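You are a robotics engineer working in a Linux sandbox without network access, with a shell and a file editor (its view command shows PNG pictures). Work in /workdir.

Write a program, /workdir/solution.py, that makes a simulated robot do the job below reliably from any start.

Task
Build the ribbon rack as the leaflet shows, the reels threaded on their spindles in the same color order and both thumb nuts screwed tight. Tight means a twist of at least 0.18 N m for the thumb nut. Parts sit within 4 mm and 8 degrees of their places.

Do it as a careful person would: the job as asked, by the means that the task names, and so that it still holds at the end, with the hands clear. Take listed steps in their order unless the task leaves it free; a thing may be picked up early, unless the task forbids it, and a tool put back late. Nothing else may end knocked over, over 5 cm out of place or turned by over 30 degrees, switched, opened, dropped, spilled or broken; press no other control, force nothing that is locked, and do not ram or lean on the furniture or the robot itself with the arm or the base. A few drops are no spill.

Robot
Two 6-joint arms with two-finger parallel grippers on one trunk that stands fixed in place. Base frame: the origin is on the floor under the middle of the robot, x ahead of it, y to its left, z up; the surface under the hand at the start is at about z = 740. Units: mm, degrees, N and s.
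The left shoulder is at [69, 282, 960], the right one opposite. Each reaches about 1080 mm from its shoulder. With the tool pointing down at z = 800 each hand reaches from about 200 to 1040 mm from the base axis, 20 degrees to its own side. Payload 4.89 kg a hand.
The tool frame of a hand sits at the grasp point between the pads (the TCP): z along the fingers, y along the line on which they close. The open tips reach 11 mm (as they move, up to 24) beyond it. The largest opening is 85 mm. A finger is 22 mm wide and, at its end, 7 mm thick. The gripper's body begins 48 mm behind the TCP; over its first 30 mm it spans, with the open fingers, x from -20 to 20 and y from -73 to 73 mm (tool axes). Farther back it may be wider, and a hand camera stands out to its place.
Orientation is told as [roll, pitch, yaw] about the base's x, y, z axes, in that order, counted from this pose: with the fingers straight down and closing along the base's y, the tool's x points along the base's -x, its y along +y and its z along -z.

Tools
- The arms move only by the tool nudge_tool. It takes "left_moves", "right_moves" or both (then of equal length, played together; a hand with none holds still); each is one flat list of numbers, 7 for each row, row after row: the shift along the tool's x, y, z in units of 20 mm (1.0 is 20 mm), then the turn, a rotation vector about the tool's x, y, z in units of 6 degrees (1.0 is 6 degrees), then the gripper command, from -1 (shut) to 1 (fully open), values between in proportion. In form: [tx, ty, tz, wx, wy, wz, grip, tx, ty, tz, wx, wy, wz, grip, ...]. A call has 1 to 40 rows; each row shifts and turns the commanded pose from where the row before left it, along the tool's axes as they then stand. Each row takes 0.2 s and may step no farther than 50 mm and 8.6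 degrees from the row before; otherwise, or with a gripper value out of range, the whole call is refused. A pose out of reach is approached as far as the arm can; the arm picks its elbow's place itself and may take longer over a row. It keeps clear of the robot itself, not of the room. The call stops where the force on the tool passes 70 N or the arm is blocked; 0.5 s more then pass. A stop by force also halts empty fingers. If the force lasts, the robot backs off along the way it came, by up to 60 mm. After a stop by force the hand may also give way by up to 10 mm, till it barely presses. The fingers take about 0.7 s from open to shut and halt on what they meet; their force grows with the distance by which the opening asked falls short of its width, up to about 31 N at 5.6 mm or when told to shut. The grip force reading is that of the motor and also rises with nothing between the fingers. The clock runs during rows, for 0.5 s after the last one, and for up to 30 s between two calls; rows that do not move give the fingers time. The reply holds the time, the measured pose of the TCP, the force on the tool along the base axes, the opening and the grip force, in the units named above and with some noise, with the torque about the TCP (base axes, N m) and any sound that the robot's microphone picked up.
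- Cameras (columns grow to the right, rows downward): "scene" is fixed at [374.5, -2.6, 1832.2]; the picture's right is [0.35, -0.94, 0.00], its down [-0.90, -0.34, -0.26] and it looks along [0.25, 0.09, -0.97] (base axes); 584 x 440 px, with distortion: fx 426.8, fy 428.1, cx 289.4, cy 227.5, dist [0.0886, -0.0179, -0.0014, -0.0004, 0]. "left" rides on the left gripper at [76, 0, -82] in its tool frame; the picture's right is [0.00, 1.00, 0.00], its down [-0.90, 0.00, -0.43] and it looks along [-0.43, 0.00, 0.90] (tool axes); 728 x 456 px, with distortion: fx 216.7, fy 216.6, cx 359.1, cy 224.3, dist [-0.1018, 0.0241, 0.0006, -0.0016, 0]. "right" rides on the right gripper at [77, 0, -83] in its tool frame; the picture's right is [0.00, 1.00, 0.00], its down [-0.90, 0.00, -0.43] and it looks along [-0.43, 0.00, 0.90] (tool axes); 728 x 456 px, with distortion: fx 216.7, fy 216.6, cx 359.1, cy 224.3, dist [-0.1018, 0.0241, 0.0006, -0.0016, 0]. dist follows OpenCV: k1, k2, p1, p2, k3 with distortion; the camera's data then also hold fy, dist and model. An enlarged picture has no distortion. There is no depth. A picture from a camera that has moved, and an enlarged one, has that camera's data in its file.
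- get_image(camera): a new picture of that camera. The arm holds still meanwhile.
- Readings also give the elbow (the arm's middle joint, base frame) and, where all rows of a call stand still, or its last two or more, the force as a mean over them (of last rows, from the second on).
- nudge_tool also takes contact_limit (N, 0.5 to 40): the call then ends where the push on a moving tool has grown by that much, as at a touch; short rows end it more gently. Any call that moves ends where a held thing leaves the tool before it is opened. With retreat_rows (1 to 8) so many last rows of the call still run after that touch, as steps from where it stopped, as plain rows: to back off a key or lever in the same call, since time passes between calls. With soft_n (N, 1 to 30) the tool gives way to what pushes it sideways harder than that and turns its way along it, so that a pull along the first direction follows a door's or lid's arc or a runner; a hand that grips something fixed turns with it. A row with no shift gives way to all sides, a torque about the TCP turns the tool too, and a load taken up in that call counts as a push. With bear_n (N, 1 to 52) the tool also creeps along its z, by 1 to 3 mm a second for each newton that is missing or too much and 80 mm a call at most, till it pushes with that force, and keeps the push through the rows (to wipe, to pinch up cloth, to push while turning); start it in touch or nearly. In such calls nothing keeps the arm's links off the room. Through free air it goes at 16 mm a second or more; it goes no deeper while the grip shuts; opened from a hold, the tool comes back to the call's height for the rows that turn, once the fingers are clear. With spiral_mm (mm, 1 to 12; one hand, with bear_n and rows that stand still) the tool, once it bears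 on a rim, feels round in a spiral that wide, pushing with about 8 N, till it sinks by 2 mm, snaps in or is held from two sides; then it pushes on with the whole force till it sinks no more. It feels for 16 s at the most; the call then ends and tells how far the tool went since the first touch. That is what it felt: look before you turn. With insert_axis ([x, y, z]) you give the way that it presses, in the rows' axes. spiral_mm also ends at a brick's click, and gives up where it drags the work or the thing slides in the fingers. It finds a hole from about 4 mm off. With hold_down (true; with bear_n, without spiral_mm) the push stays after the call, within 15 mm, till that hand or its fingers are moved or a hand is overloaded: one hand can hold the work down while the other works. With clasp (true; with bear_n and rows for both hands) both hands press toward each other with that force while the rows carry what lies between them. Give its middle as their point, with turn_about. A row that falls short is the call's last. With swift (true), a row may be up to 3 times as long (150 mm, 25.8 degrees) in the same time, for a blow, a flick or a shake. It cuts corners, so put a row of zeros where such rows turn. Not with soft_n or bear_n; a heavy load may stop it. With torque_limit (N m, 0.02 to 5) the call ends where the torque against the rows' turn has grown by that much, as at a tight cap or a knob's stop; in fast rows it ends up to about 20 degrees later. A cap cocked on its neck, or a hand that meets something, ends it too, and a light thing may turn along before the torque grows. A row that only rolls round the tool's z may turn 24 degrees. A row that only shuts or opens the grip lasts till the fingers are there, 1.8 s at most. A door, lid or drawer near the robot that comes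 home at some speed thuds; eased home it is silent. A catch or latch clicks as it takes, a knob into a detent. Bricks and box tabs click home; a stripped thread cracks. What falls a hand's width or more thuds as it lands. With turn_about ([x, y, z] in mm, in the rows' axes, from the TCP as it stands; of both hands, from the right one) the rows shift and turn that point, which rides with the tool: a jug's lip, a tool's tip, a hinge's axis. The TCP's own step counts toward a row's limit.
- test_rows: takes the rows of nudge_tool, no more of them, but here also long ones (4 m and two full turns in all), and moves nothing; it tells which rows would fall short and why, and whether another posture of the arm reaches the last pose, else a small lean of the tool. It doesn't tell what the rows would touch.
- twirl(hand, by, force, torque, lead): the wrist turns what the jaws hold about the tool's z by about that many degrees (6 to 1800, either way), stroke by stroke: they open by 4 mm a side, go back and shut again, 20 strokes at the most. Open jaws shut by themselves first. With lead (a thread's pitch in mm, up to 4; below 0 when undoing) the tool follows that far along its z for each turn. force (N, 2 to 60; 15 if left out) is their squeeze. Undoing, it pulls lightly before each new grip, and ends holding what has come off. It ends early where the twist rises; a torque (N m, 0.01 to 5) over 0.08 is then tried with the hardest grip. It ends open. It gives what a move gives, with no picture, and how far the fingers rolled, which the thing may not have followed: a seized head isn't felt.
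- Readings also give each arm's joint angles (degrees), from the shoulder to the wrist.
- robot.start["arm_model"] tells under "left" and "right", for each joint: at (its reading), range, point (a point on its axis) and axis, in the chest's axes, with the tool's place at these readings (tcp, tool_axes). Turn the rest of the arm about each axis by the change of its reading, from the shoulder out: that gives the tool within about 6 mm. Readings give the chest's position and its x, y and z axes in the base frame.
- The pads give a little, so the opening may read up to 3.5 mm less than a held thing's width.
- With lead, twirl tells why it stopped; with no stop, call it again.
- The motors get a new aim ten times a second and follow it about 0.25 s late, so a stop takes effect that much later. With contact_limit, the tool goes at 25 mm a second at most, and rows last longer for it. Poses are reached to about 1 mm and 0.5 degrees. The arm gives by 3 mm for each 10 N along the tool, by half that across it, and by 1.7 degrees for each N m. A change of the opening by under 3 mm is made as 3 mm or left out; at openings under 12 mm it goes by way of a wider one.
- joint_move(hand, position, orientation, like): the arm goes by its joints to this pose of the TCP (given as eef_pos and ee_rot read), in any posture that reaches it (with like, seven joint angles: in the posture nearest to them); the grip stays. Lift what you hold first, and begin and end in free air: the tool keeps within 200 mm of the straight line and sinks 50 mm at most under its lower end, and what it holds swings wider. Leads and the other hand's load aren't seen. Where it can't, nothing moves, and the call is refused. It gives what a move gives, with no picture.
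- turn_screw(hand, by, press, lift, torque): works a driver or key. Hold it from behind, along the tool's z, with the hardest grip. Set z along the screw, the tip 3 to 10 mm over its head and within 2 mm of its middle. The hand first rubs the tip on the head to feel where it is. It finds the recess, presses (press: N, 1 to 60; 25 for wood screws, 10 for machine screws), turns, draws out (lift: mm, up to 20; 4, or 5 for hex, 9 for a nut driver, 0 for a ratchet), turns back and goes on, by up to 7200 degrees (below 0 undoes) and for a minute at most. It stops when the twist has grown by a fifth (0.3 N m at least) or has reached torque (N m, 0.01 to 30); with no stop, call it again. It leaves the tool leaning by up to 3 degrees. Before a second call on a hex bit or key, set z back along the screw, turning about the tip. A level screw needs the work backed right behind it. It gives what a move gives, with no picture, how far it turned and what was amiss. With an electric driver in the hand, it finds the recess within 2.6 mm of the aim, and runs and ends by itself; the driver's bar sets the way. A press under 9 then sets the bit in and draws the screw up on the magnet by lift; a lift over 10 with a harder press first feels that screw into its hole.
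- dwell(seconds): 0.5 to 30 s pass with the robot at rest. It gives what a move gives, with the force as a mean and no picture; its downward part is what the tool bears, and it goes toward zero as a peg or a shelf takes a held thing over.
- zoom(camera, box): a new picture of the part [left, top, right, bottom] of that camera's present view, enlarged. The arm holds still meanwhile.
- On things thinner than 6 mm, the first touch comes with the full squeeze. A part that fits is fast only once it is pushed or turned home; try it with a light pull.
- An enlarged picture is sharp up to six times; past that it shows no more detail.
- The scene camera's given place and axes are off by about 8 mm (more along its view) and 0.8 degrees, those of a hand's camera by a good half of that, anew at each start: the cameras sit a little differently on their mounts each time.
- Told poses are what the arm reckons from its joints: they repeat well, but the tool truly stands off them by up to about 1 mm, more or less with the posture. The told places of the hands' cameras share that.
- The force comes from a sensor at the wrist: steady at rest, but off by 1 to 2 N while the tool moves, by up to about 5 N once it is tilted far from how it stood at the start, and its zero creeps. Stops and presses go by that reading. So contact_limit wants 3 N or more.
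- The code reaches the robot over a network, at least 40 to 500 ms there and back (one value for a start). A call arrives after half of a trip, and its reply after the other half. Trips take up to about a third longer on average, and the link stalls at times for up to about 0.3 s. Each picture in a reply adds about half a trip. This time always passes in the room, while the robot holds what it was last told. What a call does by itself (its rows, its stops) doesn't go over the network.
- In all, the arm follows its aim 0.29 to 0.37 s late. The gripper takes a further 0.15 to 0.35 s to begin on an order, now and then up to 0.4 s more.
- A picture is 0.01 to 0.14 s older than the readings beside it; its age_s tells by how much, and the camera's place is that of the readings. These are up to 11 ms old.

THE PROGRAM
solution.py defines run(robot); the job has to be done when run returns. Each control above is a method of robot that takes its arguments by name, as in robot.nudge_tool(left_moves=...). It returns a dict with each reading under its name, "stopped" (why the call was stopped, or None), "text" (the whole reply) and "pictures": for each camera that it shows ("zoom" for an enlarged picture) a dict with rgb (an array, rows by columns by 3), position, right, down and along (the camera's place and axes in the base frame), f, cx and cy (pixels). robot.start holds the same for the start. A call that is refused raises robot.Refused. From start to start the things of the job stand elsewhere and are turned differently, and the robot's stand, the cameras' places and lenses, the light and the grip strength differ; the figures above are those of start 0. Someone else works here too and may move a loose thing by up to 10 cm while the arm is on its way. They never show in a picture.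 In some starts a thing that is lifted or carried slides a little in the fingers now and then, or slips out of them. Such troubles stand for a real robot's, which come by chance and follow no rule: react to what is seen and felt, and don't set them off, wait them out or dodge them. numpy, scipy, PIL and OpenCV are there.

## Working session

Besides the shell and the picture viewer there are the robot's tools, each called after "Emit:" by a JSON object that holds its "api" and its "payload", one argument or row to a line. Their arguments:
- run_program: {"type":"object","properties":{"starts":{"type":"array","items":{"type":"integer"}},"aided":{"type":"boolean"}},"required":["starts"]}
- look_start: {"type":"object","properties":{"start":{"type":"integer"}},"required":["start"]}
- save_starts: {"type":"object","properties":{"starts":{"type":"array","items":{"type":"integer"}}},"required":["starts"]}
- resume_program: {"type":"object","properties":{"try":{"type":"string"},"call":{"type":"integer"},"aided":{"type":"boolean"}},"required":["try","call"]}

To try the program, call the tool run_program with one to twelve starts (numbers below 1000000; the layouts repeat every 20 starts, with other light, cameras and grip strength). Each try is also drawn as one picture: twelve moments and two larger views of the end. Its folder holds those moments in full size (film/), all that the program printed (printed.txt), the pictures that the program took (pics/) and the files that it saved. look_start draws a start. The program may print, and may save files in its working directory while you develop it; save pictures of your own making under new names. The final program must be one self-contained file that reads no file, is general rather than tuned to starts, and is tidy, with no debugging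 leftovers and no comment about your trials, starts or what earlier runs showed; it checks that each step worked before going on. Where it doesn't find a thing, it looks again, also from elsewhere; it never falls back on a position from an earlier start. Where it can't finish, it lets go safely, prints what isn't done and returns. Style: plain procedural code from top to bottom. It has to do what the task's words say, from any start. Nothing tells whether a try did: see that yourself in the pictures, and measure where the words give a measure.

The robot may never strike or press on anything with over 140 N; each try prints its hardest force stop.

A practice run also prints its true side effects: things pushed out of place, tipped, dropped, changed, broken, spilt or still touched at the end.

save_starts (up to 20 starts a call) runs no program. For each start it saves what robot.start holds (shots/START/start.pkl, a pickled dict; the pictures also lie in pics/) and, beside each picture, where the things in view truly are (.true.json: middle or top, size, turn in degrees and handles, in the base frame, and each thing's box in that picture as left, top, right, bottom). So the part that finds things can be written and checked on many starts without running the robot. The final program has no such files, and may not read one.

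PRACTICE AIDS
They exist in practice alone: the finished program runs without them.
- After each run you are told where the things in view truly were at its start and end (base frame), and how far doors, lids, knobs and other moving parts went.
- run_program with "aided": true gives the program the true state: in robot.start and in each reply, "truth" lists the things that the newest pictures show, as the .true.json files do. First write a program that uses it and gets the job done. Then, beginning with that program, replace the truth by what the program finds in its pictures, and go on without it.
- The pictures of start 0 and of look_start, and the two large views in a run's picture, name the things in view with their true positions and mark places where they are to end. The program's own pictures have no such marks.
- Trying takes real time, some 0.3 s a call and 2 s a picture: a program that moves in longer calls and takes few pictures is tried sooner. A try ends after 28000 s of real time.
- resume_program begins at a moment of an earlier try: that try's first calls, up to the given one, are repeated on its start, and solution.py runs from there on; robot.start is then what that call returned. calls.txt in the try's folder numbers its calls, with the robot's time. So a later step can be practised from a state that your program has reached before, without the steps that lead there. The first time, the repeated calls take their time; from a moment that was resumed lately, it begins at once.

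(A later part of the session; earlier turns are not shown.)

```bash
cd /workdir && cat src/60_handling.py
```

```text
# ---------------------------------------------------------------- picking and placing

def gripper_points(gap):
    """Points on the outside of the gripper and its camera."""
    camera = make_shape([((55, -24, -115), (102, 24, -68))])
    tips = [(x, s * (gap / 2 + y), tip_depth(gap)) for x in (-5, 0, 5) for y in (0, 7.5) for s in (-1, 1)]
    return np.vstack([hull_points(gripper_shape(gap)), hull_points(camera), tips])


def grip_pose(kind, roll, yaw, pitch, end=1):
    """The tool's pose in the frame of a part that it grips."""
    width, _, (x, y, z) = GRIPS[kind][roll]
    return frame((end * x, y, z), (roll, 0, 0)) @ hand_pose((0, 0, 0), yaw, pitch) @ shift(z=-tip_depth(width))


def gets_to(hand, places, grip):
    """Whether the hand can bring a part in this grip to one of the places, if there are any."""
    return not places or any(reachable(hand, place @ grip, shift(z=50) @ place @ grip) for place in places)


def choose_grip(hand, thing, grips, opening):
    """Of the grips (cost, pose in the thing's frame), a handy one with room for the fingers."""
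    options = []
    for cost, grip in grips:
        pose = thing["pose"] @ grip
        if reachable(hand, pose, shift(z=60) @ pose):
            points = apply(pose, gripper_points(opening))
            cost += wrist_roll(hand, pose) / 60 - min(room_at(points, thing), 8)
            if points[:, 2].min() < world["mat"] + 1:
                cost += 8 * over_mat(thing["views"][0], points[points[:, 2] < world["mat"] + 4])
            options.append((cost, grip))
    if not options:
        raise Setback(f"the {thing['kind']} is out of the {hand} hand's reach")
    return min(options, key=lambda option: option[0])[1]


def grasp(hand, thing, roll, grip):
    """Shuts the fingers on a thing and checks that they hold it; a round thing gets its x along the pads."""
    width, opening, _ = GRIPS[thing["kind"]][roll]
    set_opening(hand, 0)
    if not max(width - 4.5, 1.5) < read_gap(hand) < width + 2.5:
        set_opening(hand, opening)
        raise Setback(f"the fingers missed the {thing['kind']}")
    if not SHAPES[thing["kind"]]["free"][5]:
        grip = spin(z=-yaw_of(grip @ spin(y=180))) @ grip
    world["held"][hand] = dict(thing, roll=roll, grip=inverse(grip), gap=read_gap(hand), setbacks=0)


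def pick(hand, thing, grips, roll=0):
    """Takes a thing that has been examined, and lifts it."""
    kind, shape = thing["kind"], SHAPES[thing["kind"]]
    opening = GRIPS[kind][roll][1]
    thing["score"] -= 0.1
    grip = choose_grip(hand, thing, grips, opening)
    up = (thing["pose"] @ spin(x=roll))[:3, 2]
    hull = apply(thing["pose"], hull_points(shape))
    depth = (hull @ up).max() - apply(thing["pose"], GRIPS[kind][roll][2]) @ up
    world["opening"][hand] = min(opening + 20, 85)
    travel(hand, frame((depth + 24) * up) @ thing["pose"] @ grip, world["mat"] + 135)
    near = close_up(hand, hull, 6)
    blockers = rack_parts() + world["holders"] + pieces(kind, thing["pose"], thing["reels"])[1:]
    pose, _ = fit(thing["views"] + [near], shape, thing["pose"], thing["spread"], 4, blockers)
    if fit([near], shape, pose, (0.2, 0.2, 0.2, 0, 0, 0), 1.5, blockers)[1] < 0.5:
        raise Setback(f"the {kind} is no longer where it was")
    floor = min(world["mat"], apply(pose, hull_points(shape))[:, 2].min())
    sunk = floor + 0.8 - apply(pose @ grip, gripper_points(GRIPS[kind][roll][0]))[:, 2].min()
    grip = inverse(pose) @ shift(z=max(sunk, 0)) @ pose @ grip
    goal = world["aim"][hand] @ inverse(near["tool"]) @ pose @ grip
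    world["opening"][hand] = opening
    move(hand, frame((depth + 8) * up) @ goal)
    short = feel(hand, goal, 6)
    if short > max(0.3 * depth, 2.5):
        raise Setback(f"the fingers met something on the way to the {kind}")
    if short:
        move(hand, shift(z=1.2) @ world["aim"][hand])
    grasp(hand, dict(thing, pose=pose), roll, inverse(pose) @ read_pose(hand))
    forget(thing)
    if kind in HOLDERS and roll == 0 and pose[2, 3] > world["mat"] + 13 and distance(pose, world["base"]) > 130:
        world["holders"].append((HOLDERS[kind], pose))
    move(hand, shift(z=30) @ world["aim"][hand], step=12)


def fit_held(views, part, pose, spread, reach, blockers):
    """Fits a held part, and the reels that may slide along it. Returns share, pose, reels and their shares."""
    free = np.flatnonzero(SHAPES[part["kind"]]["free"])

    def unpack(q):
        six = np.zeros(6)
        six[free] = q[:len(free)]
        reels = {colour: x + slid for (colour, x), slid in zip(part["reels"].items(), q[len(free):])}
        return pose @ frame(six[:3], six[3:]), reels

    q, hits = solve(lambda q: [(view, *piece) for view in views for piece in pieces(part["kind"], *unpack(q))],
                    [*spread[free]] + [1.5] * len(part["reels"]), reach, blockers)
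    count = 1 + len(part["reels"])
    shares = {colour: np.concatenate(hits[k::count] + [[0.6]]).mean() for k, colour in enumerate(part["reels"], 1)}
    return (np.concatenate(hits).mean(), *unpack(q), shares)


def measure_held(hand, both=False):
    """Finds how the held part sits in the fingers now, with one camera or both. Returns the part's pose."""
    part = world["held"][hand]
    hull = np.vstack([apply(pose, hull_points(shape)) for shape, pose in held_parts(hand)])
    views = [close_up(camera, hull, 8) for camera in (hand, OTHER[hand])[:1 + both]]
    tool = views[0]["tool"]
    best = (0.55, None)
    for reach, loose, doubt in ((2, 0.15, 0), (4, 1, 0.04), (9, 3, 0.06))[both:]:
        if best[0] < 0.88 - doubt:
            play = (2.5 * loose, 1, 2.5 * loose, 3 if part["kind"] == "hoop" else 0.7, 3 * loose, 1)
            share, *result = fit_held(views, part, tool @ part["grip"], in_own_axes(part["grip"], play), reach,
                                      views[0]["blockers"] + held_parts(OTHER[hand]))
            best = max(best, (share - doubt, (loose, *result)), key=lambda trial: trial[0])
    if not best[1]:
        raise Setback(f"the {part['kind']} cannot be made out in the fingers")
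    loose, pose, part["found"], part["seen"] = best[1]
    if loose >= 1:
        part["grip"] = inverse(tool) @ pose
    return pose


def line_up(hand, target, tolerance, both=False):
    """Brings the held part to the target pose, by what the cameras show. Returns the pose that it has then."""
    part = world["held"][hand]
    hull = hull_points(SHAPES[part["kind"]])
    move(hand, target @ inverse(part["grip"]), step=20, turn=7)
    for attempt in range(4):
        pose = measure_held(hand, both)
        error = apply(target, hull) - apply(pose, hull)
        if attempt == 3 or np.all(np.abs(error) < tolerance):
            return pose
        goal = target @ inverse(pose) @ world["aim"][hand]
        move(hand, shift(z=3) @ goal, goal, step=10)


def lower(hand, pose, seat, limit=5.0):
    """Lowers the held part from its pose till it rests. Returns how far over the seat it came to rest."""
    start = read_pose(hand)[2, 3]
    drop = pose[2, 3] - seat[2, 3]
    feel(hand, shift(z=-drop - 2.5) @ world["aim"][hand], limit, 1.3)
    return drop - (start - read_pose(hand)[2, 3])


def let_go(hand, rise=45.0):
    """Opens the fingers round the held part and draws them straight back."""
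    part, world["held"][hand] = world["held"][hand], None
    set_opening(hand, GRIPS[part["kind"]][part["roll"]][1])
    move(hand, world["aim"][hand] @ shift(z=-rise), step=15)


def insert(hand, seat, hover, tolerance=(0.7, 0.6, 1.5)):
    """Lowers the held part into its seat from so high above it, and tries a little aside where it catches."""
    for x, y in ((0, 0), (0, 0), (1.2, 0), (-1.2, 0), (0, 1.2), (0, -1.2)):
        pose = line_up(hand, shift(x, y, hover) @ seat, tolerance)
        high = lower(hand, pose, seat)
        if high < 4:
            return
        move(hand, shift(z=hover - high + 2) @ world["aim"][hand], step=10)
    raise Setback(f"the {world['held'][hand]['kind']} does not go home")


def carry(hand, target):
    """Carries the held part over the rack to above the target."""
    part = world["held"][hand]
    hang = read_pose(hand)[2, 3] - min(apply(pose, hull_points(shape))[:, 2].min() for shape, pose in held_parts(hand))
    make_room(hand, target[:3, 3])
    travel(hand, target @ inverse(part["grip"]), world["mat"] + 112 + max(hang, 25), step=30)


def facing(hand, place, turns):
    """Of a place's equal attitudes (turns), the one that suits the hand with the part as it is held."""
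    grip = inverse(world["held"][hand]["grip"])
    options = [place @ turn for turn in turns if gets_to(hand, [place @ turn], grip)]
    if not options:
        raise Setback(f"the {hand} hand does not reach the place")
    return min(options, key=lambda pose: wrist_roll(hand, pose @ grip))


def gauge(hand):
    """Measures the held part with both cameras, the other hand's looking at its flank."""
    other = OTHER[hand]
    pose = facing(hand, frame(world["base"][:3, 3] + (-120, 0, 135)), EITHER_WAY)
    carry(hand, pose)
    travel(other, viewpoint(other, pose[:3, 3], 290, 0, 8, 8, (-50 * SIGN[other], 0, 0)), world["mat"] + 200, step=30)
    measure_held(hand, both=True)
    park(other)


def put_down(hand):
    """Lays the held part on a free spot of the mat."""
    part = world["held"][hand]
    spots = [world["base"][:3, 3] + (x, SIGN[hand] * y, -22) for x in range(-130, 40, 20) for y in range(190, 380, 20)]
    spot = max(spots, key=lambda spot: min(room_at(spot[None] + (0, 0, 10), None), 95))
    rest = facing(hand, frame(spot), [turn @ spin(x=-part["roll"]) for turn in ANY_WAY])
    hull = np.vstack([apply(pose, hull_points(shape)) for shape, pose in pieces(part["kind"], rest, part["reels"])])
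    rest = shift(z=world["mat"] - hull[:, 2].min()) @ rest
    carry(hand, shift(z=110) @ rest)
    feel(hand, shift(z=-8) @ rest @ inverse(part["grip"]), 5)
    let_go(hand)
    world["things"].append(dict(part, pose=rest, views=[], score=1.0))
```

```bash
cd /workdir && cat src/70_steps.py src/90_run.py
```

```text
# ---------------------------------------------------------------- the leaflet's steps

def ways_of(kind):
    return ANY_WAY if kind == "nut" else EITHER_WAY


def grips_for(hand, kind, roll, places, yaws):
    """Grips (cost, pose) on a part that let the hand bring it to its place, the upright ones at the least cost."""
    pitches = (0,) if kind == "nut" and not roll else (0, -8, 8, -16, 16, -24, 24)
    grips = [(abs(pitch) / 3, grip_pose(kind, roll, yaw, pitch, end))
             for yaw in yaws for pitch in pitches for end in ((1, -1) if roll else (1,))]
    return [(cost, grip) for cost, grip in grips if roll or gets_to(hand, places, grip)]


def hand_over(giver, places):
    """Passes a part that is held by its flank or its underside to the other hand, which grips it by its top."""
    taker, part = OTHER[giver], world["held"][giver]
    kind, options = part["kind"], []
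    yaws = (90, 270) if kind == "nut" else (0, 180)
    grips = grips_for(taker, kind, 0, places, yaws) or grips_for(taker, kind, 0, [], yaws)
    for yaw in range(0, 360, 15):
        pose = frame(world["base"][:3, 3] + (-120, 0, 185), (0, 0, yaw)) @ spin(x=-part["roll"] / 2)
        for cost, grip in grips:
            tools = {giver: pose @ inverse(part["grip"]), taker: pose @ grip}
            if all(reachable(hand, tool) and SIGN[hand] * tool[1, 2] < -0.45 for hand, tool in tools.items()):
                cost += sum(wrist_roll(hand, tool) / 60 + 4 * SIGN[hand] * tool[1, 2] - 3 * min(tool[2, 0], 0)
                            for hand, tool in tools.items())
                options.append((cost, pose, grip))
    if not options:
        raise Setback(f"the {kind} cannot be passed to the {taker} hand")
    _, pose, grip = min(options, key=lambda option: option[0])
    carry(giver, pose)
    world["opening"][taker] = GRIPS[kind][0][1] + 8
    travel(taker, pose @ grip @ shift(z=-85), world["mat"] + 200, step=30)
    goal = line_up(giver, pose, 4, both=True) @ grip
    world["way out"][taker] = goal @ shift(z=-75)
    move(taker, goal @ shift(z=-60), step=15)
    if feel(taker, goal, 6) > 3:
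        raise Setback(f"the {taker} hand does not get round the {kind}")
    grasp(taker, part, 0, grip)
    del world["way out"][taker]
    let_go(giver, 90)
    park(giver)
    return taker


def handiest(point, place):
    """The hand that has to stretch least to bring a thing from the point to the place."""
    return min(HANDS, key=lambda hand: max(stretch(hand, hand_pose(spot + (0, 0, 60))) for spot in (point, place[:3, 3])))


def fetch(kind, place):
    """Has a hand hold such a part by its top, in a way that lets it reach the place. Returns the hand."""
    places = [world["base"] @ place @ turn for turn in ways_of(kind)]
    hand = next((hand for hand in HANDS if world["held"][hand]), None)
    if not hand:
        hand, thing = locate(kind, None, lambda point: handiest(point, places[0]))
        if thing["pose"][2, 1] < -0.7:
            thing["pose"] = thing["pose"] @ spin(z=180)
        roll = max(GRIPS[kind], key=lambda roll: (thing["pose"] @ spin(x=roll))[2, 2])
        yaws = range(0, 360, 15) if kind == "nut" else (0, 180)
        pick(hand, thing, grips_for(hand, kind, roll, places, yaws) or grips_for(hand, kind, roll, [], yaws), roll)
    if world["held"][hand]["roll"]:
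        return hand_over(hand, places)
    if kind == "hoop" or world["held"][hand]["setbacks"]:
        gauge(hand)
    return hand


def sight_part(hand, kind, place, spread, reels, blockers):
    """Looks from two sides at a part that should be at this place in the rack. Returns it as a thing."""
    pose = world["base"] @ place
    part = {"kind": kind, "reels": reels, "views": [], "spread": np.array(spread)}
    hull = np.vstack([apply(where, hull_points(shape)) for shape, where in pieces(kind, pose, reels)])
    outward = np.sign(place[1, 3]) if abs(place[1, 3]) > 20 else 0
    for pitch, across in ((5, 50 * outward), (-20, -25 * outward)):
        point = pose[:3, 3] + across * world["base"][:3, 1]
        look = viewpoint(hand, point, 175, yaw_of(world["base"]), pitch, 0 if world["held"][hand] else 8)
        travel(hand, look, world["mat"] + 145, step=30)
        part["views"].append(close_up(hand, hull, 8))
    fits = [fit_held(part["views"], part, pose, loose * part["spread"], 3 * loose, blockers + held_parts(hand))
            for loose in (1, 2.5)]
    share, pose, reels, _ = fits[int(fits[1][0] > fits[0][0] + 0.08)]
    return dict(part, pose=pose, reels=reels, score=share, misfit=None)


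def remeasure(hand, side, kind):
    """The pose in the base's frame that a side has now, as the side itself or its stud shows it."""
    _, place, _ = world["built"][f"{side} side"]
    blockers = [(shape, pose) for shape, pose in rack_parts() if shape is not SHAPES["side"]]
    part = sight_part(hand, kind, place, (1, 0.6, 0.2, 0.5, 0.1, 0.4), {}, blockers)
    if part["score"] < 0.45:
        raise Setback(f"the {side} side is not seen in its place")
    return inverse(world["base"]) @ part["pose"]


def sign_off(hand, name, kind, place, reels):
    """Checks that a part just put in sits in its place, and notes it as built; if not, takes it up again."""
    part = sight_part(hand, kind, place, (1.2, 0.8, 1.5, 1.5, 1.2, 0.7), reels, rack_parts())
    seen = inverse(world["base"]) @ part["pose"]
    if part["score"] < 0.55:
        world["things"].append(dict(part, views=[], score=1.0))
        raise Setback(f"the {name} is not seen in its place")
    if distance(seen, place) > 3.2 or np.linalg.norm(turn_of(inverse(place) @ seen)) > 6:
        pick(hand, part, grips_for(hand, kind, 0, [], (0, 180)))
        raise Setback(f"the {name} does not sit in its place")
    world["built"][name] = (kind, place, part["reels"])


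def fit_bar(name, kind, place, hover):
    """Puts a side, a keeper strip or the hoop in its place."""
    hand = fetch(kind, place)
    find_base(hand)
    if kind == "keeper":
        place = remeasure(hand, name.split()[0], "side") @ KEEPER_PLACE
    seat = facing(hand, world["base"] @ place, EITHER_WAY)
    carry(hand, shift(z=hover + 12) @ seat)
    insert(hand, seat, hover)
    let_go(hand, 60)
    sign_off(hand, name, kind, place, {})


def fit_side(side):
    fit_bar(f"{side} side", "side", SIDE_PLACES[side], 22)


def fit_keeper(side):
    fit_bar(f"{side} keeper", "keeper", SIDE_PLACES[side] @ KEEPER_PLACE, 23)


def fit_hoop():
    fit_bar("hoop", "hoop", HOOP_PLACE, 22)


def push_reel_on(goals, outer):
    """Pushes the reel in the right hand over the spindle's tip, along it and, if it is the outer one, home."""
    try:
        if feel("right", goals[0], 6, 2) or feel("right", goals[1], 7, 4) > 1.5:
            raise Setback("the reel does not go onto the spindle")
        if outer and feel("right", goals[2], 4, 1.3) > 5.5:
            raise Setback("the reel does not go home")
    except Setback:
        if world["held"]["right"]:
            raise


def thread_reel(colour, end, outer):
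    """Threads a reel onto this end (1 or -1) of the spindle in the left hand."""
    spindle = world["held"]["left"]
    if not world["held"]["right"]:
        _, thing = locate("reel", colour, lambda point: "right")
        pick("right", thing, [((15 - pitch) / 8, grip_pose("reel", 0, yaw, pitch))
                              for yaw in range(0, 360, 15) for pitch in (15, 7, 0, -10)])
    reel = world["held"]["right"]
    pitch = np.degrees(np.arcsin(-inverse(reel["grip"])[0, 2]))
    station = frame(world["base"][:3, 3] + (-110, 50, 173 - 4 * pitch), (0, 0, 60))
    level = station @ spin(z=0 if end < 0 else 180)
    outward = spin(y=-90)
    lookout = station @ outward @ shift(50 - 1.5 * pitch, -85, 155) @ inverse(reel["grip"])
    travel("right", lookout, world["mat"] + 130, step=35)
    axis = line_up("left", level, 3, both=True) @ inverse(level) @ station @ outward
    move("right", axis @ shift(z=125) @ inverse(reel["grip"]), step=20)
    now = measure_held("right")
    bias = world["aim"]["right"] @ reel["grip"] @ inverse(now)
    clear, near, *goals = [bias @ axis @ shift(z=z) @ inverse(reel["grip"])
                           for z in (125, 113, 95, 63 if outer else 43, 55)]
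    world["way out"]["right"] = clear
    move("right", near, step=10)
    push_reel_on(goals, outer)
    world["held"]["right"] = None
    spindle["reels"] = {name: x if x * end < 0 else end * 25 for name, x in spindle["reels"].items()}
    spindle["reels"][colour] = end * (47 if outer else 32)
    world["threaded"].append(colour)
    set_opening("right", 72)
    move("right", clear, lookout, step=25)
    del world["way out"]["right"]
    measure_held("left", both=True)
    move("right", hand_pose(lookout[:3, 3] + (0, -60, 0)))
    if spindle["seen"][colour] < 0.6:
        del spindle["reels"][colour]
        world["threaded"].remove(colour)
        raise Setback(f"the {colour} reel did not stay on the spindle")


def fit_spindle(row):
    """Takes a spindle by its collar in the left hand, threads its four reels and lays it in the sides' slots."""
    left_outer, left_inner, right_inner, right_outer = COLOUR_ORDER[row]
    if not world["held"]["left"]:
        _, thing = locate("spindle", None, lambda point: "left")
        pick("left", thing, [(0, grip_pose("spindle", 0, yaw, 0)) for yaw in (0, 180)])
        carry("left", frame(world["base"][:3, 3] + (-110, 250, 113)))
    for colour, end, outer in ((left_inner, 1, False), (left_outer, 1, True),
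                               (right_inner, -1, False), (right_outer, -1, True)):
        if colour not in world["threaded"]:
            thread_reel(colour, end, outer)
    find_base("left", 90)
    spindle = world["held"]["left"]
    place = world["base"] @ SPINDLE_PLACES[row]
    seat = next((place @ spin(x=lean) for lean in range(0, -40, -4)
                 if gets_to("left", [shift(z=12) @ place @ spin(x=lean)], inverse(spindle["grip"]))), place)
    carry("left", shift(z=62) @ seat)
    insert("left", seat, 54, (0.7, 0.9, 2.5))
    let_go("left", 70)
    sign_off("left", f"{row} spindle", "spindle", SPINDLE_PLACES[row], spindle["reels"])


def roll_nut(hand, centre, roll):
    """Turns the held nut about its centre, bearing lightly on it, till the wrist has this roll."""
    turn = roll - arm_state(hand, world["aim"][hand])[3]
    yaws = 8 * np.sign(turn) * np.arange(abs(turn) // 8 + 1)
    play(hand, [about(centre, (0, 0, yaw)) @ world["aim"][hand] for yaw in yaws], bear_n=3)


def start_nut(side):
    """Sets a thumb nut on the side's stud, turns it back till it sinks onto it, and on till its thread has taken."""
    hand = fetch("nut", SIDE_PLACES[side] @ NUT_PLACE)
    find_base(hand)
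    place = frame((remeasure(hand, side, "stud") @ NUT_PLACE)[:3, 3])
    seat = facing(hand, world["base"] @ place, ANY_WAY)
    carry(hand, shift(z=26) @ seat)
    pose = line_up(hand, shift(z=15) @ seat, (0.7, 0.7, 1.5))
    start = read_pose(hand)
    lower(hand, pose, shift(z=6) @ seat, 3)
    roll_nut(hand, pose[:3, 3], 135)
    if not 2 < (pose - seat + read_pose(hand) - start)[2, 3] < 8:
        raise Setback("the nut does not sink onto the stud")
    world["held"][hand] = None
    world["started"][side] = (hand, place)
    roll_nut(hand, pose[:3, 3], -135)
    set_opening(hand, 35)


def fit_nut(side):
    """Screws a thumb nut down on the side's keeper strip, till the wrist feels it tight."""
    if side not in world["started"]:
        start_nut(side)
    hand, place = world["started"][side]
    grip = grip_pose("nut", 0, 0, 0)
    if distance(world["aim"][hand], world["base"] @ place @ grip) > 15:
        seat = frame((world["base"] @ place)[:3, 3], (0, 0, arm_state(hand, world["base"] @ place @ grip)[0]))
        world["opening"][hand] = 38
        travel(hand, shift(z=25) @ seat @ grip, world["mat"] + 145)
        feel(hand, shift(z=3) @ seat @ grip, 6)
    for _ in range(5):
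        x, y, _ = world["aim"][hand][:3, 3]
        move(hand, hand_pose((x, y, (world["base"] @ place @ grip)[2, 3] + 3), yaw_of(world["aim"][hand] @ spin(y=180))))
        report = command("twirl", hand=hand, by=1800, torque=TIGHTENING, lead=1.0)["text"]
        world["aim"][hand], world["opening"][hand] = read_pose(hand), max(read_gap(hand), 38)
        if "stopped" in report:
            break
    move(hand, shift(z=45) @ world["aim"][hand], step=15)
    nut = sight_part(hand, "nut", shift(z=2) @ place, (1.5, 1.5, 3, 1.5, 1.5, 0), {}, rack_parts())
    seen = inverse(world["base"]) @ nut["pose"]
    if nut["score"] < 0.6 or "nothing" in report:
        del world["started"][side]
        raise Setback(f"the {side} nut did not stay on the stud")
    world["started"][side] = (hand, shift(*(seen - place)[:2, 3]) @ place)
    if seen[2, 3] > place[2, 3] + 2.5 or "torque asked for" not in report:
        raise Setback(f"the {side} nut is not tight")
    world["built"][f"{side} nut"] = ("nut", place, {})


def prepare():
    """Finds the base, calibrates both cameras on it and surveys the table."""
    base = spot_base()
    world["fence"] = base[1, 3] - ELBOW_ROOM
    for hand in ("right", "left"):
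        park(OTHER[hand])
        world["base"] = base = calibrate(hand, base)
        world["mat"] = base[2, 3] - 22
        colour = colour_at(take_picture(hand), base, np.vstack([circle(150, -22), circle(135, -22)]))
        world["mat colour"][hand] = np.log(colour + 5)
        for spot in FIRST_SPOTS[hand]:
            survey(hand, spot, STANCES, as_delivered=True)


# ---------------------------------------------------------------- the job

def back_off():
    """Takes both hands up, clear of the things."""
    for hand in ("right", "left"):
        if not world["held"][hand]:
            set_opening(hand, max(world["opening"][hand], 35))
        if hand in world["way out"]:
            move(hand, world["way out"].pop(hand), step=10)
        if world["aim"][hand][2, 3] < world["mat"] + 130:
            move(hand, at_height(hand, world["aim"][hand], world["mat"] + 135), step=15)


def persist(step, *arguments):
    """Does a step, and again after each setback while there is headway. Returns the last setback if it fails."""
    failures = []
    while True:
        try:
            if failures:
                back_off()
            for hand, part in world["held"].items():
                if part and part["setbacks"] == 2 and part["kind"] != "spindle":
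                    put_down(hand)
            return step(*arguments)
        except Setback as setback:
            for part in filter(None, world["held"].values()):
                part["setbacks"] += 1
            failures.append(len(world["threaded"]))
            if failures.count(failures[-1]) > PATIENCE:
                return setback


def clear_away():
    """Lays down what the hands still hold, and takes them away from the rack."""
    for hand in ("right", "left"):
        if world["held"][hand]:
            put_down(hand)
        park(hand)


def run(robot):
    begin(robot)
    world.update({"mat": 748.0, "mat colour": {}, "things": [], "holders": [], "built": {}, "threaded": [],
                  "started": {}, "held": {hand: None for hand in HANDS}, "way out": {}})
    steps = [("finding the kit", prepare),
             ("the right side", fit_side, "right"), ("the left side", fit_side, "left"),
             ("the back spindle", fit_spindle, "back"), ("the front spindle", fit_spindle, "front"),
             ("the right keeper strip", fit_keeper, "right"), ("the left keeper strip", fit_keeper, "left"),
             ("the right thumb nut", fit_nut, "right"), ("the left thumb nut", fit_nut, "left"),
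             ("the guide hoop", fit_hoop)]
    for done, (_, *step) in enumerate(steps):
        setback = persist(*step)
        if setback:
            print(f"Stopped, as {setback}. Not done: {', '.join(name for name, *_ in steps[done:])}.")
            persist(back_off)
            break
    else:
        print("The ribbon rack is built.")
    persist(clear_away)
```

```bash
cd /workdir && cat src/dbg.py dev.py t4.py t7.py sm.sh build.sh ed.py; python3 tr.py
```

```text
# ======== debug wrappers (development only)
import pickle, sys, time, traceback
np.set_printoptions(precision=2,suppress=True,linewidth=200)
LOG=open('log.txt','w'); META=[]; NC=[0]; T0=time.time()
def log(*a):
    print(f"[{NC[0]} {world.get('reading',{}).get('t',0):.0f}s]",*a,file=LOG); LOG.flush()
def P6(T): return np.r_[T[:3,3],turn_of(T)]
_command=command
def command(name,**k):
    NC[0]+=1
    if NC[0]>LIMIT or NS[0]>MAXSET: raise RuntimeError('dev limit')
    r=_command(name,**k)
    if name not in('zoom','get_image','dwell'):
        extra=[l for l in r['text'].split('\n') if not l.startswith(('t:','left_','right_','chest','left joints','right joints'))]
        h=k.get('hand') or ('left' if 'left_moves' in k else 'right')
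        opts={a:b for a,b in k.items() if not a.endswith('_moves')}
        if (extra or r.get('stopped') or opts) and h+'_eef_pos' in r: log('  call',name,h,opts,r[h+'_eef_pos'],'F',r[h+'_ft_force'],'M',r[h+'_moment'],'gap',r[h+'_finger_gap'],'|',' / '.join(extra).replace('the force on the tool changed by as much as was asked','touch').replace('; the commanded pose is now the measured one','')[:400])
    return r
_make_view=make_view
def make_view(hand,picture):
    v=_make_view(hand,picture); v['n']=NC[0]
    META.append(('view',NC[0],{k:x for k,x in v.items() if k not in('image','blockers')},read_gap(hand)))
    return v
_fit=fit
def fit(views,shape,pose,*a,**k):
    P,s=_fit(views,shape,pose,*a,**k)
    name=[n for n,x in SHAPES.items() if x is shape]
    META.append(('fit',[v['n'] for v in views],name[0] if name else shape,pose,P,s,a))
    return P,s
_run=run
def run(robot):
    try: _run(robot)
    except Exception:
        log(traceback.format_exc()); print(traceback.format_exc()[-100:])
    finally:
        log('real time',time.time()-T0); checkpoint('end')
        pickle.dump(META,open('meta.pkl','wb'))
        pickle.dump(slim(world),open('world.pkl','wb'))
LIMIT=1200; MAXSET=12; NS=[0]; RESUME=None; STOP=None; SKIP=(); CK=[-1]
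_begin=begin
def begin(robot):
    if RESUME: world['robot']=robot
    else: _begin(robot)
def slim(x):
    if isinstance(x,dict): return {k:(v[:,:,:0] if k=='image' else slim(v)) for k,v in x.items() if k not in('robot','pictures')}
    if isinstance(x,list): return [slim(v) for v in x]
    return x
def checkpoint(name):
    w=slim(world); w['NC']=NC[0]; w['things']=[dict(t,views=[]) for t in w['things']]
    pickle.dump(w,open(f'ck{name}.pkl','wb'))
_persist=persist
def persist(step,*a):
    CK[0]+=1; k=CK[0]
    if step.__name__ in('back_off','clear_away'): return _persist(step,*a)
    if RESUME and k==0:
        w=pickle.load(open(f'/workdir/{RESUME[0]}/ck{RESUME[1]}.pkl','rb')); NC[0]=w.pop('NC'); world.update(w)
        for t in world['things']: t.setdefault('views',[]); t.setdefault('reels',{})
        for n,(a,b,c) in world['built'].items():
            if a=='side': b[2,3]=54
        world.setdefault('fence',world['base'][1,3]-ELBOW_ROOM)
    if (RESUME and k<RESUME[1]) or k in SKIP or (STOP and k>=STOP): return None
    log('=== step',k,step.__name__,a); checkpoint(k)
    return _persist(step,*a)
_Setback=Setback
class Setback(_Setback):
    def __init__(s,m): log('SETBACK',m); NS[0]+=1+5*('was found' in m); super().__init__(m)
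def wrap(name,fmt):
    f=globals()[name]
    def g(*a,**k):
        r=f(*a,**k); log(name,*fmt(r,*a)); return r
    g.__name__=name; globals()[name]=g
_lag=lag
def lag(hand):
    r=_lag(hand)
    if r>2.5 and world.get('lagn')!=NC[0]: world['lagn']=NC[0]; log('LAG',hand,round(r,1),P6(world['aim'][hand]@spin(y=180)),P6(read_pose(hand)@spin(y=180)))
    return r
_fit_held=fit_held
def fit_held(views,part,pose,*a):
    r=_fit_held(views,part,pose,*a)
    META.append(('fit',[v['n'] for v in views],part['kind'],pose,r[1],r[0],a[:2],r[2]))
    return r
def lastshare(): return round(float([m for m in META if m[0]=='fit'][-1][5]),2)
def th(t): return f"{t['kind']}{'/'+min(t['misfit'],key=t['misfit'].get) if t.get('misfit') else ''}@{t['pose'][0,3]:.0f},{t['pose'][1,3]:.0f},{t['pose'][2,3]:.0f} t{np.degrees(np.arccos(min(1,t['pose'][2,2]))):.0f} {t['score']:.2f}"
wrap('calibrate',lambda r,h,b:(h,P6(world['correction'][h]),P6(r)))
wrap('prepare',lambda r:([th(t) for t in world['things']]))
wrap('examine',lambda r,h,t:(h,th(t),'->',r and (th(r),round(float(r['share']),2),*terr(t['kind'],r['pose']),*[round(float(x),2) for x in sorted((r['misfit'] or {}).values())[:2]])))
wrap('survey',lambda r,h,s,k,*a:(h,s,[th(t) for t in world['things'] if t['kind'] in k] if len(k)==1 else ''))
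wrap('tip_over',lambda r,h,t:(h,)); wrap('hand_over',lambda r,*a:(r,)); wrap('put_down',lambda r,h:(h,))
wrap('pick',lambda r,h,t,*a:(h,th(t),P6(t['pose']),'gap',read_gap(h),'share',lastshare()))
wrap('measure_held',lambda r,h,*a:(h,world['held'][h]['kind'],P6(spin(y=180)@inverse(read_pose(h))@r),lastshare(),*terr(world['held'][h]['kind'],r),*[f"{c[:3]}{x:.1f}/{world['held'][h]['seen'][c]:.1f}" for c,x in world['held'][h]['found'].items()]))
wrap('line_up',lambda r,h,t,*a:(h,'err',r[:3,3]-t[:3,3],turn_of(r@inverse(t))))
wrap('lower',lambda r,*a:('high',round(r,2)))
wrap('find_base',lambda r,*a:(P6(world['base']),lastshare()))
wrap('sight_part',lambda r,h,k,pl,*a:(k,P6(inverse(pl)@inverse(world['base'])@r['pose']),round(float(r['score']),2),*terr(k,r['pose']),*[f'{x:.1f}' for x in r['reels'].values()]))

TRUTH={}; NAMES={'base':'rack base','side':'slotted side','spindle':'spindle','reel':'ribbon reel','keeper':'keeper strip','nut':'thumb nut','hoop':'guide hoop'}
MID={'base':(0,0,-11),'side':(0,0,-26.5),'spindle':(0,0,0),'reel':(0,0,-11),'keeper':(0,0,-7.75),'nut':(0,0,-7),'hoop':(0,0,-23.5)}
_command2=command
def command(name,**k):
    r=_command2(name,**k)
    if r.get('truth') is not None and r.get('pictures'): TRUTH['now']=r['truth']; META.append(('truth',NC[0],r['truth']))
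    return r
def terr(kind,pose):
    t=TRUTH.get('now') or []
    if kind=='stud': return ()
    if isinstance(t,dict): t=t.get('things') or [x for v in t.values() for x in (v['things'] if isinstance(v,dict) else v)]
    c=[apply(pose,MID[kind])-x['centre'] for x in t if x['name']==NAMES[kind]]
    return ('TE',str(min(c,key=np.linalg.norm).round(1))) if c else ()
import glob,pickle,numpy as np,cv2
src=''.join(open(f).read() for f in sorted(glob.glob('/workdir/src/[0-8]*.py')))
exec(compile(src,'src','exec'))
np.set_printoptions(precision=2,suppress=True,linewidth=170)
def tool_of(r,h):
    T=np.eye(4); T[:3,:3]=Rotation.from_euler('xyz',r[h+'_ee_rot'],degrees=True).as_matrix()@np.diag([-1.,1,-1]); T[:3,3]=r[h+'_eef_pos']; return T
def told(pic):
    T=np.eye(4); T[:3,:3]=np.stack([pic['right'],pic['down'],pic['along']],1); u,_,v=np.linalg.svd(T[:3,:3]); T[:3,:3]=u@v; T[:3,3]=pic['position']; return T
def mkview(pic,r=None,h=None,corr=np.eye(4)):
    v=dict(image=cv2.GaussianBlur(pic['rgb'].astype(np.float32),(0,0),0.7),pose=told(pic)@corr,f=pic['f'],fy=pic.get('fy',pic['f']),cx=pic['cx'],cy=pic['cy'],dist=pic.get('dist',np.zeros(5)),blockers=[],rgb=pic['rgb'])
    if h: v['tool']=tool_of(r,h); v['blockers']=[(gripper_shape(r[h+'_finger_gap']),v['tool'])]; v['hand']=h
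    return v
def load(f,corr=np.eye(4)):
    d=pickle.load(open(f,'rb')); return mkview(d['pic'],d['r'],d['hand'],corr)
def draw(view,items,sc=1,blockers=()):
    im=cv2.resize(np.clip(view['image'],0,255).astype(np.uint8)[:,:,::-1],None,fx=sc,fy=sc,interpolation=cv2.INTER_CUBIC).copy()
    for shape,pose in items:
        e=find_edges(view,shape,pose,1.0,blockers)
        if e is None: continue
        ok=np.abs(nearest(edge_errors(e,view,pose)))<np.maximum(0.5,0.8/e['scale'])
        for p,o in zip(e['pixels'],ok): cv2.circle(im,tuple(int(x) for x in ((p+.5)*sc-.5)*16),14,(0,255,0) if o else (0,0,255),-1,cv2.LINE_AA,4)
    return im
def tile(ims,cols,f='v/m.png',sc=1):
    if sc!=1: ims=[cv2.resize(i,None,fx=sc,fy=sc,interpolation=cv2.INTER_AREA) for i in ims]
    h=max(i.shape[0] for i in ims);w=max(i.shape[1] for i in ims); rows=(len(ims)+cols-1)//cols
    M=np.zeros((rows*h,cols*w,3),np.uint8)
    for k,i in enumerate(ims): M[k//cols*h:k//cols*h+i.shape[0],k%cols*w:k%cols*w+i.shape[1]]=i
    cv2.imwrite(f,M)
def unproj(view,uv,z=None,x=None,y=None):
    d=view['pose'][:3,:3]@[(uv[0]-view['cx'])/view['f'],(uv[1]-view['cy'])/view['f'],1]; o=view['pose'][:3,3]
    k,val=(2,z) if z is not None else (0,x) if x is not None else (1,y)
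    return o+d*(val-o[k])/d[k]
def six(q): return frame(q[:3],q[3:6])
C11={'left':six([1.46,2.13,-0.08,-0.42,-0.12,0]),'right':six([2.19,-3.34,-9.05,0.14,0.02,0.31])}
def ortho(view,origin,u,v,w,h,res=0.15,grid=10):
    a=(np.arange(int(w/res))*res-w/2); b=(np.arange(int(h/res))*res-h/2)
    P=np.array(origin,float)+a[None,:,None]*np.array(u)+b[:,None,None]*np.array(v)
    im=np.clip(sample(view,project(view,P)),0,255).astype(np.uint8)[:,:,::-1].copy()
    for x in np.arange(-200,200,grid):
        i=int(round((x+w/2)/res)); j=int(round((x+h/2)/res))
        if 0<=i<im.shape[1]: im[::4,i]=(0,255,0); cv2.putText(im,str(x),(i+1,10),0,0.35,(0,0,255),1)
        if 0<=j<im.shape[0]: im[j,::4]=(0,255,0); cv2.putText(im,str(x),(0,j-1),0,0.35,(0,0,255),1)
    return im
def rundir(n,s=None): return sorted(glob.glob(f'/workdir/runs/{n:03d}_*'+('' if s is None else f'start{s}')))[0]
_meta={}
def meta(d):
    if d not in _meta: _meta[d]=pickle.load(open(d+'/meta.pkl','rb'))
    return _meta[d]
def getview(d,n):
    vs=[x for x in meta(d) if x[0]=='view' and x[1]>0]; k=[x[1] for x in vs].index(n); m=vs[k]; v=dict(m[2])
    fs=[f for f in sorted(glob.glob(f'{d}/pics/*.png'),key=lambda f:int(f.split('/')[-1].split('_')[0])) if not f.split('/')[-1].startswith('000')]
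    f=fs[k+len(fs)-len(vs)]
    v['image']=cv2.GaussianBlur(cv2.imread(f)[:,:,::-1].astype(np.float32),(0,0),0.7); v['blockers']=[(gripper_shape(m[3]),v['tool'])]; v['gap']=m[3]; v['n']=n
    return v
def label(im,t): cv2.putText(im,str(t),(4,20),0,0.7,(0,0,255),2); return im
def showviews(d,ns,cols=3,sc=0.7,fits=True):
    ims=[]
    for n in ns:
        dd,n=(n if isinstance(n,tuple) else (d,n))
        v=getview(dd,n); last={}
        for x in meta(dd):
            if fits and x[0]=='fit' and n in x[1]: last[x[2]]=max(last.get(x[2],(0,)),(x[5],pieces(x[2],x[4],x[7] if len(x)>7 else {})),key=lambda t:t[0])
        ims.append(label(draw(v,[p for l in last.values() if l[0] for p in l[1]]),n))
    tile(ims,cols,sc=sc)
def fitdims(builder,p0,views,pose,free6=(),reach=1.5,it=4):
    """fit shape dims p (and pose dofs) to views"""
    p=np.r_[p0,np.zeros(len(free6))].astype(float); n=len(p0)
    def P(p):
        s=np.zeros(6); s[list(free6)]=p[n:]; return pose@six(s)
    def cost(p,w):
        t=0;c=0
        for v in views:
            e=find_edges(v,builder(*p[:n]),P(p),reach)
            if e is None: continue
            er=nearest(edge_errors(e,v,P(p))); t+=np.exp(-(er/w)**2).sum(); c+=len(er)
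        return -t/c
    from scipy.optimize import minimize
    for w in (0.7,0.35):
        r=minimize(cost,p,args=(w,),method='Nelder-Mead',options=dict(initial_simplex=np.vstack([p,p+0.4*np.eye(len(p))]),xatol=0.02,fatol=1e-3,maxfev=500)); p=r.x
    return p,-r.fun,P(p)
from dev import *
import time,sys
def setw(d):
    world.clear(); world.update(pickle.load(open(d+'/world.pkl','rb')))
def th(t): return f"{t['kind']}{'/'+min(t['misfit'],key=t['misfit'].get) if t.get('misfit') else ''}@{t['pose'][0,3]:.0f},{t['pose'][1,3]:.0f},{t['pose'][2,3]:.0f} t{np.degrees(np.arccos(min(1,t['pose'][2,2]))):.0f} {t['score']:.2f}/{t['share']:.2f}"
if __name__=='__main__':
    d=rundir(7); setw(d); world['built']=[]; world['things']=[]
    v=getview(d,38); c=colour_at(v,np.eye(4),[(700,280,748),(680,300,748),(690,270,748)]); world['mat colour']={h:np.log(c+5) for h in HANDS}
    ns=[m[1] for m in meta(d) if m[0]=='view' and 0<m[1]<=38]
    for n in [16,18,20,36,38]:
        v=getview(d,n); t=time.time()
        f=[x for k in STANCES for x in detect(v,k,v['pose'][:2,3]+(30,0),250,1)]; remember(f); print(n,round(time.time()-t,1),len(f))
    print([th(t) for t in world['things']])
    for n,k in ((18,'reel'),(36,'nut'),(36,'side'),(38,'keeper'),(36,'hoop'),(38,'spindle')):
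        v=getview(d,n); t=time.time(); print(k,[th(x) for x in detect(v,k,v['pose'][:2,3]+(30,0),250)],round(time.time()-t,1))
    d=rundir(13)
    for n in (330,341): print([th(x) for x in detect(getview(d,n),'keeper',np.array([630,346]),85)])
from dev import *
from t4 import setw,th
import sys,time
d=rundir(25)
w=pickle.load(open(d+'/ck4.pkl','rb')); world.update(w)
ns=[m[1] for m in meta(d) if m[0]=='view' and m[2]['f']<230 and (14<m[1]<40 or 270<m[1]<1400)]
print(len(ns))
for n in ns[:7]+ns[7::12]:
    v=getview(d,n); c=v['pose'][:3,3]+v['pose'][:3,2]*(v['pose'][2,3]-748)/-v['pose'][2,2]
    c=np.r_[v['tool'][:2,3]+(20,0),748]; t=time.time()
    print(n,[th(x) for x in detect([v],'reel',c,250)],round(time.time()-t,1))
#!/bin/bash
# sm.sh n: short summary of the last n runs
for d in $(ls -d /workdir/runs/* | tail -${1:-1}); do echo "## $d $(grep -c 'LAG' $d/log.txt) lags $(grep 'real time' $d/log.txt)"; python3 /workdir/sm.py $d; done
#!/bin/bash
# build.sh ["extra python line"]: development build with debug wrappers, e.g. "RESUME=('runs/x',3);STOP=4"
cd /workdir; cat src/[0-8]*.py src/90_run.py src/dbg.py > solution.py; echo "$1" >> solution.py; python3 -m py_compile solution.py
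def sub(f,a,b):
    f='/workdir/src/'+f; s=open(f).read(); assert s.count(a)>=1,(f,a); open(f,'w').write(s.replace(a,b,1))
def cut(f,a,b,new):
    """replace from marker a up to (not incl.) marker b"""
    f='/workdir/src/'+f; s=open(f).read(); i=s.index(a); j=s.index(b,i+1) if b else len(s); open(f,'w').write(s[:i]+new+s[j:])
--- 0
  guide hoop [102, 6, 53] [585, 235, 774]y-90
  keeper strip [16, 116, 16] [628, 466, 752]y-15t6 [732, 344, 756]y84
  rack base [196, 175, 22] [735, 50, 759]y-90
  ribbon reel [57, 57, 22] [544,-47,759] [600,-130,759] [621,-355,759] [634,-246,759] [700,-130,759] [770,-230,759] [787,-325,759] [817,-106,759]
  slotted side [16, 116, 91] [775, 205, 793]y-90 [775, 265, 793]y-90
  spindle [18, 18, 172] [765, 386, 765]y90t90 [765, 436, 765]y90t90
--- 1
  guide hoop [102, 6, 53] [530, 142, 774]y-91
  keeper strip [16, 116, 16] [492, 168, 756]y165 [671, 229, 756]y-66
  rack base [196, 175, 22] [676, -46, 759]y-91
  ribbon reel [57, 57, 22] [485,-177,759] [511,-403,759] [512,-309,759] [608,-323,759] [624,-197,759] [736,-317,759] [738,-227,759] [785,-407,759]
  slotted side [16, 116, 91] [719, 108, 793]y-91 [720, 168, 793]y-91
  spindle [18, 18, 172] [712, 289, 765]y89t90 [713, 339, 765]y89t90
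--- 2
  guide hoop [102, 6, 53] [585, 135, 774]y-90
  keeper strip [16, 116, 16] [628, 351, 756]y-153 [637, 147, 756]y2
  rack base [196, 175, 22] [735, -50, 759]y-90
  ribbon reel [57, 57, 22] [571,-395,759] [586,-187,759] [628,-286,759] [715,-204,759] [735,-492,757]t12 [781,-377,759] [800,-230,759] [864,-315,759]
  slotted side [16, 116, 91] [775, 105, 793]y-90 [775, 165, 793]y-90
  spindle [18, 18, 172] [765, 286, 765]y90t90 [765, 336, 765]y90t90
--- 3
  guide hoop [102, 6, 53] [635, 85, 774]y-90
  keeper strip [16, 116, 16] [563, 238, 748]y8t90 [720, 94, 756]y-154
  rack base [196, 175, 22] [785, -100, 759]y-90
  ribbon reel [57, 57, 22] [574,-407,757]t12 [616,-70,759] [670,-523,759] [746,-244,759] [749,-371,759] [799,-539,757]t13 [871,-251,759] [973,-362,751]
  slotted side [16, 116, 91] [825, 55, 793]y-90 [825, 115, 793]y-90
  spindle [18, 18, 172] [815, 236, 765]y90t90 [815, 286, 765]y90t90
--- 4
  guide hoop [102, 6, 53] [435, 85, 774]y-90
  keeper strip [16, 116, 16] [419, 290, 756]y-13 [492, 201, 756]y171
  rack base [196, 175, 22] [585, -100, 759]y-90
  ribbon reel [57, 57, 22] [421,-455,759] [428,-143,759] [550,-280,759] [551,-509,759] [556,-412,759] [640,-310,759] [660,-523,759] [728,-371,757]t12
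  slotted side [16, 116, 91] [625, 55, 793]y-90 [625, 115, 793]y-90
  spindle [18, 18, 172] [615, 236, 765]y90t90 [615, 286, 765]y90t90
--- 5
  guide hoop [102, 6, 53] [585, 135, 774]y-90
  keeper strip [16, 116, 16] [536, 90, 756]y-11 [560, 310, 752]y-76t6
  rack base [196, 175, 22] [735, -50, 759]y-90
  ribbon reel [57, 57, 22] [542,-199,759] [596,-435,759] [626,-194,759] [714,-313,759] [723,-190,759] [795,-333,759] [798,-460,759] [810,-198,759]
  slotted side [16, 116, 91] [775, 105, 793]y-90 [775, 165, 793]y-90
  spindle [18, 18, 172] [765, 286, 765]y90t90 [765, 336, 765]y90t90
--- 6
  guide hoop [102, 6, 53] [485, 185, 774]y-90
  keeper strip [16, 116, 16] [438, 238, 756]y-167 [669, 429, 756]y-80
  rack base [196, 175, 22] [635, 0, 759]y-90
  ribbon reel [57, 57, 22] [425,-112,757]t13 [485,-202,759] [519,-380,759] [583,-158,759] [605,-258,759] [607,-350,759] [732,-195,759] [752,-279,759]
  slotted side [16, 116, 91] [675, 155, 793]y-90 [675, 215, 793]y-90
  spindle [18, 18, 172] [665, 336, 765]y90t90 [665, 386, 765]y90t90
--- 7
  guide hoop [102, 6, 53] [585, 135, 774]y-90
  keeper strip [16, 116, 16] [567, 347, 756]y161 [647, 228, 756]y170
  rack base [196, 175, 22] [735, -50, 759]y-90
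  ribbon reel [57, 57, 22] [565,-372,759] [565,-235,759] [654,-381,759] [700,-230,759] [730,-334,759] [787,-440,759] [800,-230,759] [844,-325,759]
  slotted side [16, 116, 91] [775, 105, 793]y-90 [775, 165, 793]y-90
  spindle [18, 18, 172] [765, 286, 765]y90t90 [765, 336, 765]y90t90
--- 8
  guide hoop [102, 6, 53] [585, 185, 774]y-90
  keeper strip [16, 116, 16] [533, 249, 752]y-160t6 [566, 422, 752]y-44t6
  rack base [196, 175, 22] [735, 0, 759]y-90
  ribbon reel [57, 57, 22] [542,-230,759] [567,-39,759] [632,-406,759] [688,-260,759] [700,-180,759] [800,-180,759] [807,-437,757]t14 [808,-265,759]
  slotted side [16, 116, 91] [775, 155, 793]y-90 [775, 215, 793]y-90
  spindle [18, 18, 172] [765, 336, 765]y90t90 [765, 386, 765]y90t90
--- 9
  guide hoop [102, 6, 53] [485, 235, 774]y-90
  keeper strip [16, 116, 16] [465, 423, 756]y-18 [530, 395, 756]y0
  rack base [196, 175, 22] [635, 50, 759]y-90
  ribbon reel [57, 57, 22] [443,-204,759] [457,-105,759] [475,43,759] [489,-323,759] [617,-310,759] [700,-130,759] [725,-222,759] [746,-372,759]
  slotted side [16, 116, 91] [675, 205, 793]y-90 [675, 265, 793]y-90
  spindle [18, 18, 172] [665, 386, 765]y90t90 [665, 436, 765]y90t90
--- 10
  guide hoop [102, 6, 53] [535, 185, 774]y-90
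  keeper strip [16, 116, 16] [489, 405, 752]y35t6 [590, 216, 756]y179
  rack base [196, 175, 22] [685, 0, 759]y-90
  ribbon reel [57, 57, 22] [515,-252,759] [533,-351,759] [536,-137,759] [640,-382,759] [650,-180,759] [750,-180,759] [770,-274,759] [778,-427,759]
  slotted side [16, 116, 91] [725, 155, 793]y-90 [725, 215, 793]y-90
  spindle [18, 18, 172] [715, 336, 765]y90t90 [715, 386, 765]y90t90
--- 11
  guide hoop [102, 6, 53] [585, 185, 774]y-90
  keeper strip [16, 116, 16] [575, 345, 756]y0 [630, 345, 756]y0
  rack base [196, 175, 22] [735, 0, 759]y-90
  ribbon reel [57, 57, 22] [553,-192,759] [590,-65,759] [597,-369,759] [664,-283,759] [698,-395,759] [723,-165,759] [786,-264,759] [896,-261,751]
  slotted side [16, 116, 91] [775, 155, 793]y-90 [775, 215, 793]y-90
  spindle [18, 18, 172] [765, 336, 765]y90t90 [765, 386, 765]y90t90
--- 12
  guide hoop [102, 6, 53] [535, 235, 774]y-90
  keeper strip [16, 116, 16] [479, 362, 752]y16t6 [498, 201, 756]y-167
  rack base [196, 175, 22] [685, 50, 759]y-90
  ribbon reel [57, 57, 22] [492,-50,759] [510,-216,759] [595,-384,758]t16 [650,-102,759] [661,-246,759] [729,-107,759] [749,-353,759] [821,-227,758]t15
  slotted side [16, 116, 91] [725, 205, 793]y-90 [725, 265, 793]y-90
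  spindle [18, 18, 172] [715, 386, 765]y90t90 [715, 436, 765]y90t90
--- 13
  guide hoop [102, 6, 53] [585, 235, 774]y-90
  keeper strip [16, 116, 16] [535, 478, 752]y9t6 [542, 288, 756]y-175
  rack base [196, 175, 22] [735, 50, 759]y-90
  ribbon reel [57, 57, 22] [524,-126,757]t13 [582,-322,759] [681,-125,759] [694,-231,759] [710,-352,759] [785,-151,759] [816,-350,759] [881,-231,756]t11
  slotted side [16, 116, 91] [775, 205, 793]y-90 [775, 265, 793]y-90
  spindle [18, 18, 172] [765, 386, 765]y90t90 [765, 436, 765]y90t90
--- 14
  guide hoop [102, 6, 53] [535, 135, 774]y-90
  keeper strip [16, 116, 16] [497, 292, 756]y-177 [588, 214, 756]y-16
  rack base [196, 175, 22] [685, -50, 759]y-90
  ribbon reel [57, 57, 22] [481,22,758]t16 [532,-364,759] [608,-401,759] [620,-311,759] [663,-472,759] [723,-319,759] [750,-230,759] [777,-434,759]
  slotted side [16, 116, 91] [725, 105, 793]y-90 [725, 165, 793]y-90
  spindle [18, 18, 172] [715, 286, 765]y90t90 [715, 336, 765]y90t90
--- 15
  guide hoop [102, 6, 53] [535, 235, 774]y-90
  keeper strip [16, 116, 16] [518, 458, 756]y36 [586, 252, 756]y-21
  rack base [196, 175, 22] [685, 50, 759]y-90
  ribbon reel [57, 57, 22] [474,105,757]t13 [519,-117,759] [550,-220,759] [567,-310,759] [645,-256,759] [712,-353,759] [750,-95,759] [941,-221,751]
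  slotted side [16, 116, 91] [725, 205, 793]y-90 [725, 265, 793]y-90
  spindle [18, 18, 172] [715, 386, 765]y90t90 [715, 436, 765]y90t90
--- 16
  guide hoop [102, 6, 53] [485, 185, 774]y-90
  keeper strip [16, 116, 16] [449, 349, 756]y-160 [520, 317, 756]y-177
  rack base [196, 175, 22] [635, 0, 759]y-90
  ribbon reel [57, 57, 22] [471,-191,759] [492,-108,759] [528,-364,759] [600,-276,759] [644,-420,759] [700,-180,759] [755,-409,759] [784,-285,756]t10
  slotted side [16, 116, 91] [675, 155, 793]y-90 [675, 215, 793]y-90
  spindle [18, 18, 172] [665, 336, 765]y90t90 [665, 386, 765]y90t90
--- 17
  guide hoop [102, 6, 53] [535, 235, 774]y-90
  keeper strip [16, 116, 16] [502, 479, 752]y28t6 [696, 331, 756]y102
  rack base [196, 175, 22] [685, 50, 759]y-90
  ribbon reel [57, 57, 22] [539,-307,759] [545,97,759] [550,-220,759] [635,-346,759] [644,-185,759] [726,-289,759] [750,-130,759] [822,-220,758]t14
  slotted side [16, 116, 91] [725, 205, 793]y-90 [725, 265, 793]y-90
  spindle [18, 18, 172] [715, 386, 765]y90t90 [715, 436, 765]y90t90
--- 18
  guide hoop [102, 6, 53] [435, 235, 774]y-90
  keeper strip [16, 116, 16] [415, 431, 756]y128 [574, 470, 756]y90
  rack base [196, 175, 22] [585, 50, 759]y-90
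  ribbon reel [57, 57, 22] [375,-11,757]t13 [425,-180,759] [462,-370,759] [550,-130,759] [576,-208,759] [651,-103,759] [678,-224,759] [680,-361,759]
  slotted side [16, 116, 91] [625, 205, 793]y-90 [625, 265, 793]y-90
  spindle [18, 18, 172] [615, 386, 765]y90t90 [615, 436, 765]y90t90
--- 19
  guide hoop [102, 6, 53] [435, 135, 774]y-90
  keeper strip [16, 116, 16] [479, 389, 752]y-9t6 [511, 201, 756]y162
  rack base [196, 175, 22] [585, -50, 759]y-90
  ribbon reel [57, 57, 22] [395,-360,759] [408,-114,759] [456,-254,759] [542,-448,759] [575,-324,759] [646,-218,759] [653,-446,759] [850,-272,751]
  slotted side [16, 116, 91] [625, 105, 793]y-90 [625, 165, 793]y-90
  spindle [18, 18, 172] [615, 286, 765]y90t90 [615, 336, 765]y90t90
```

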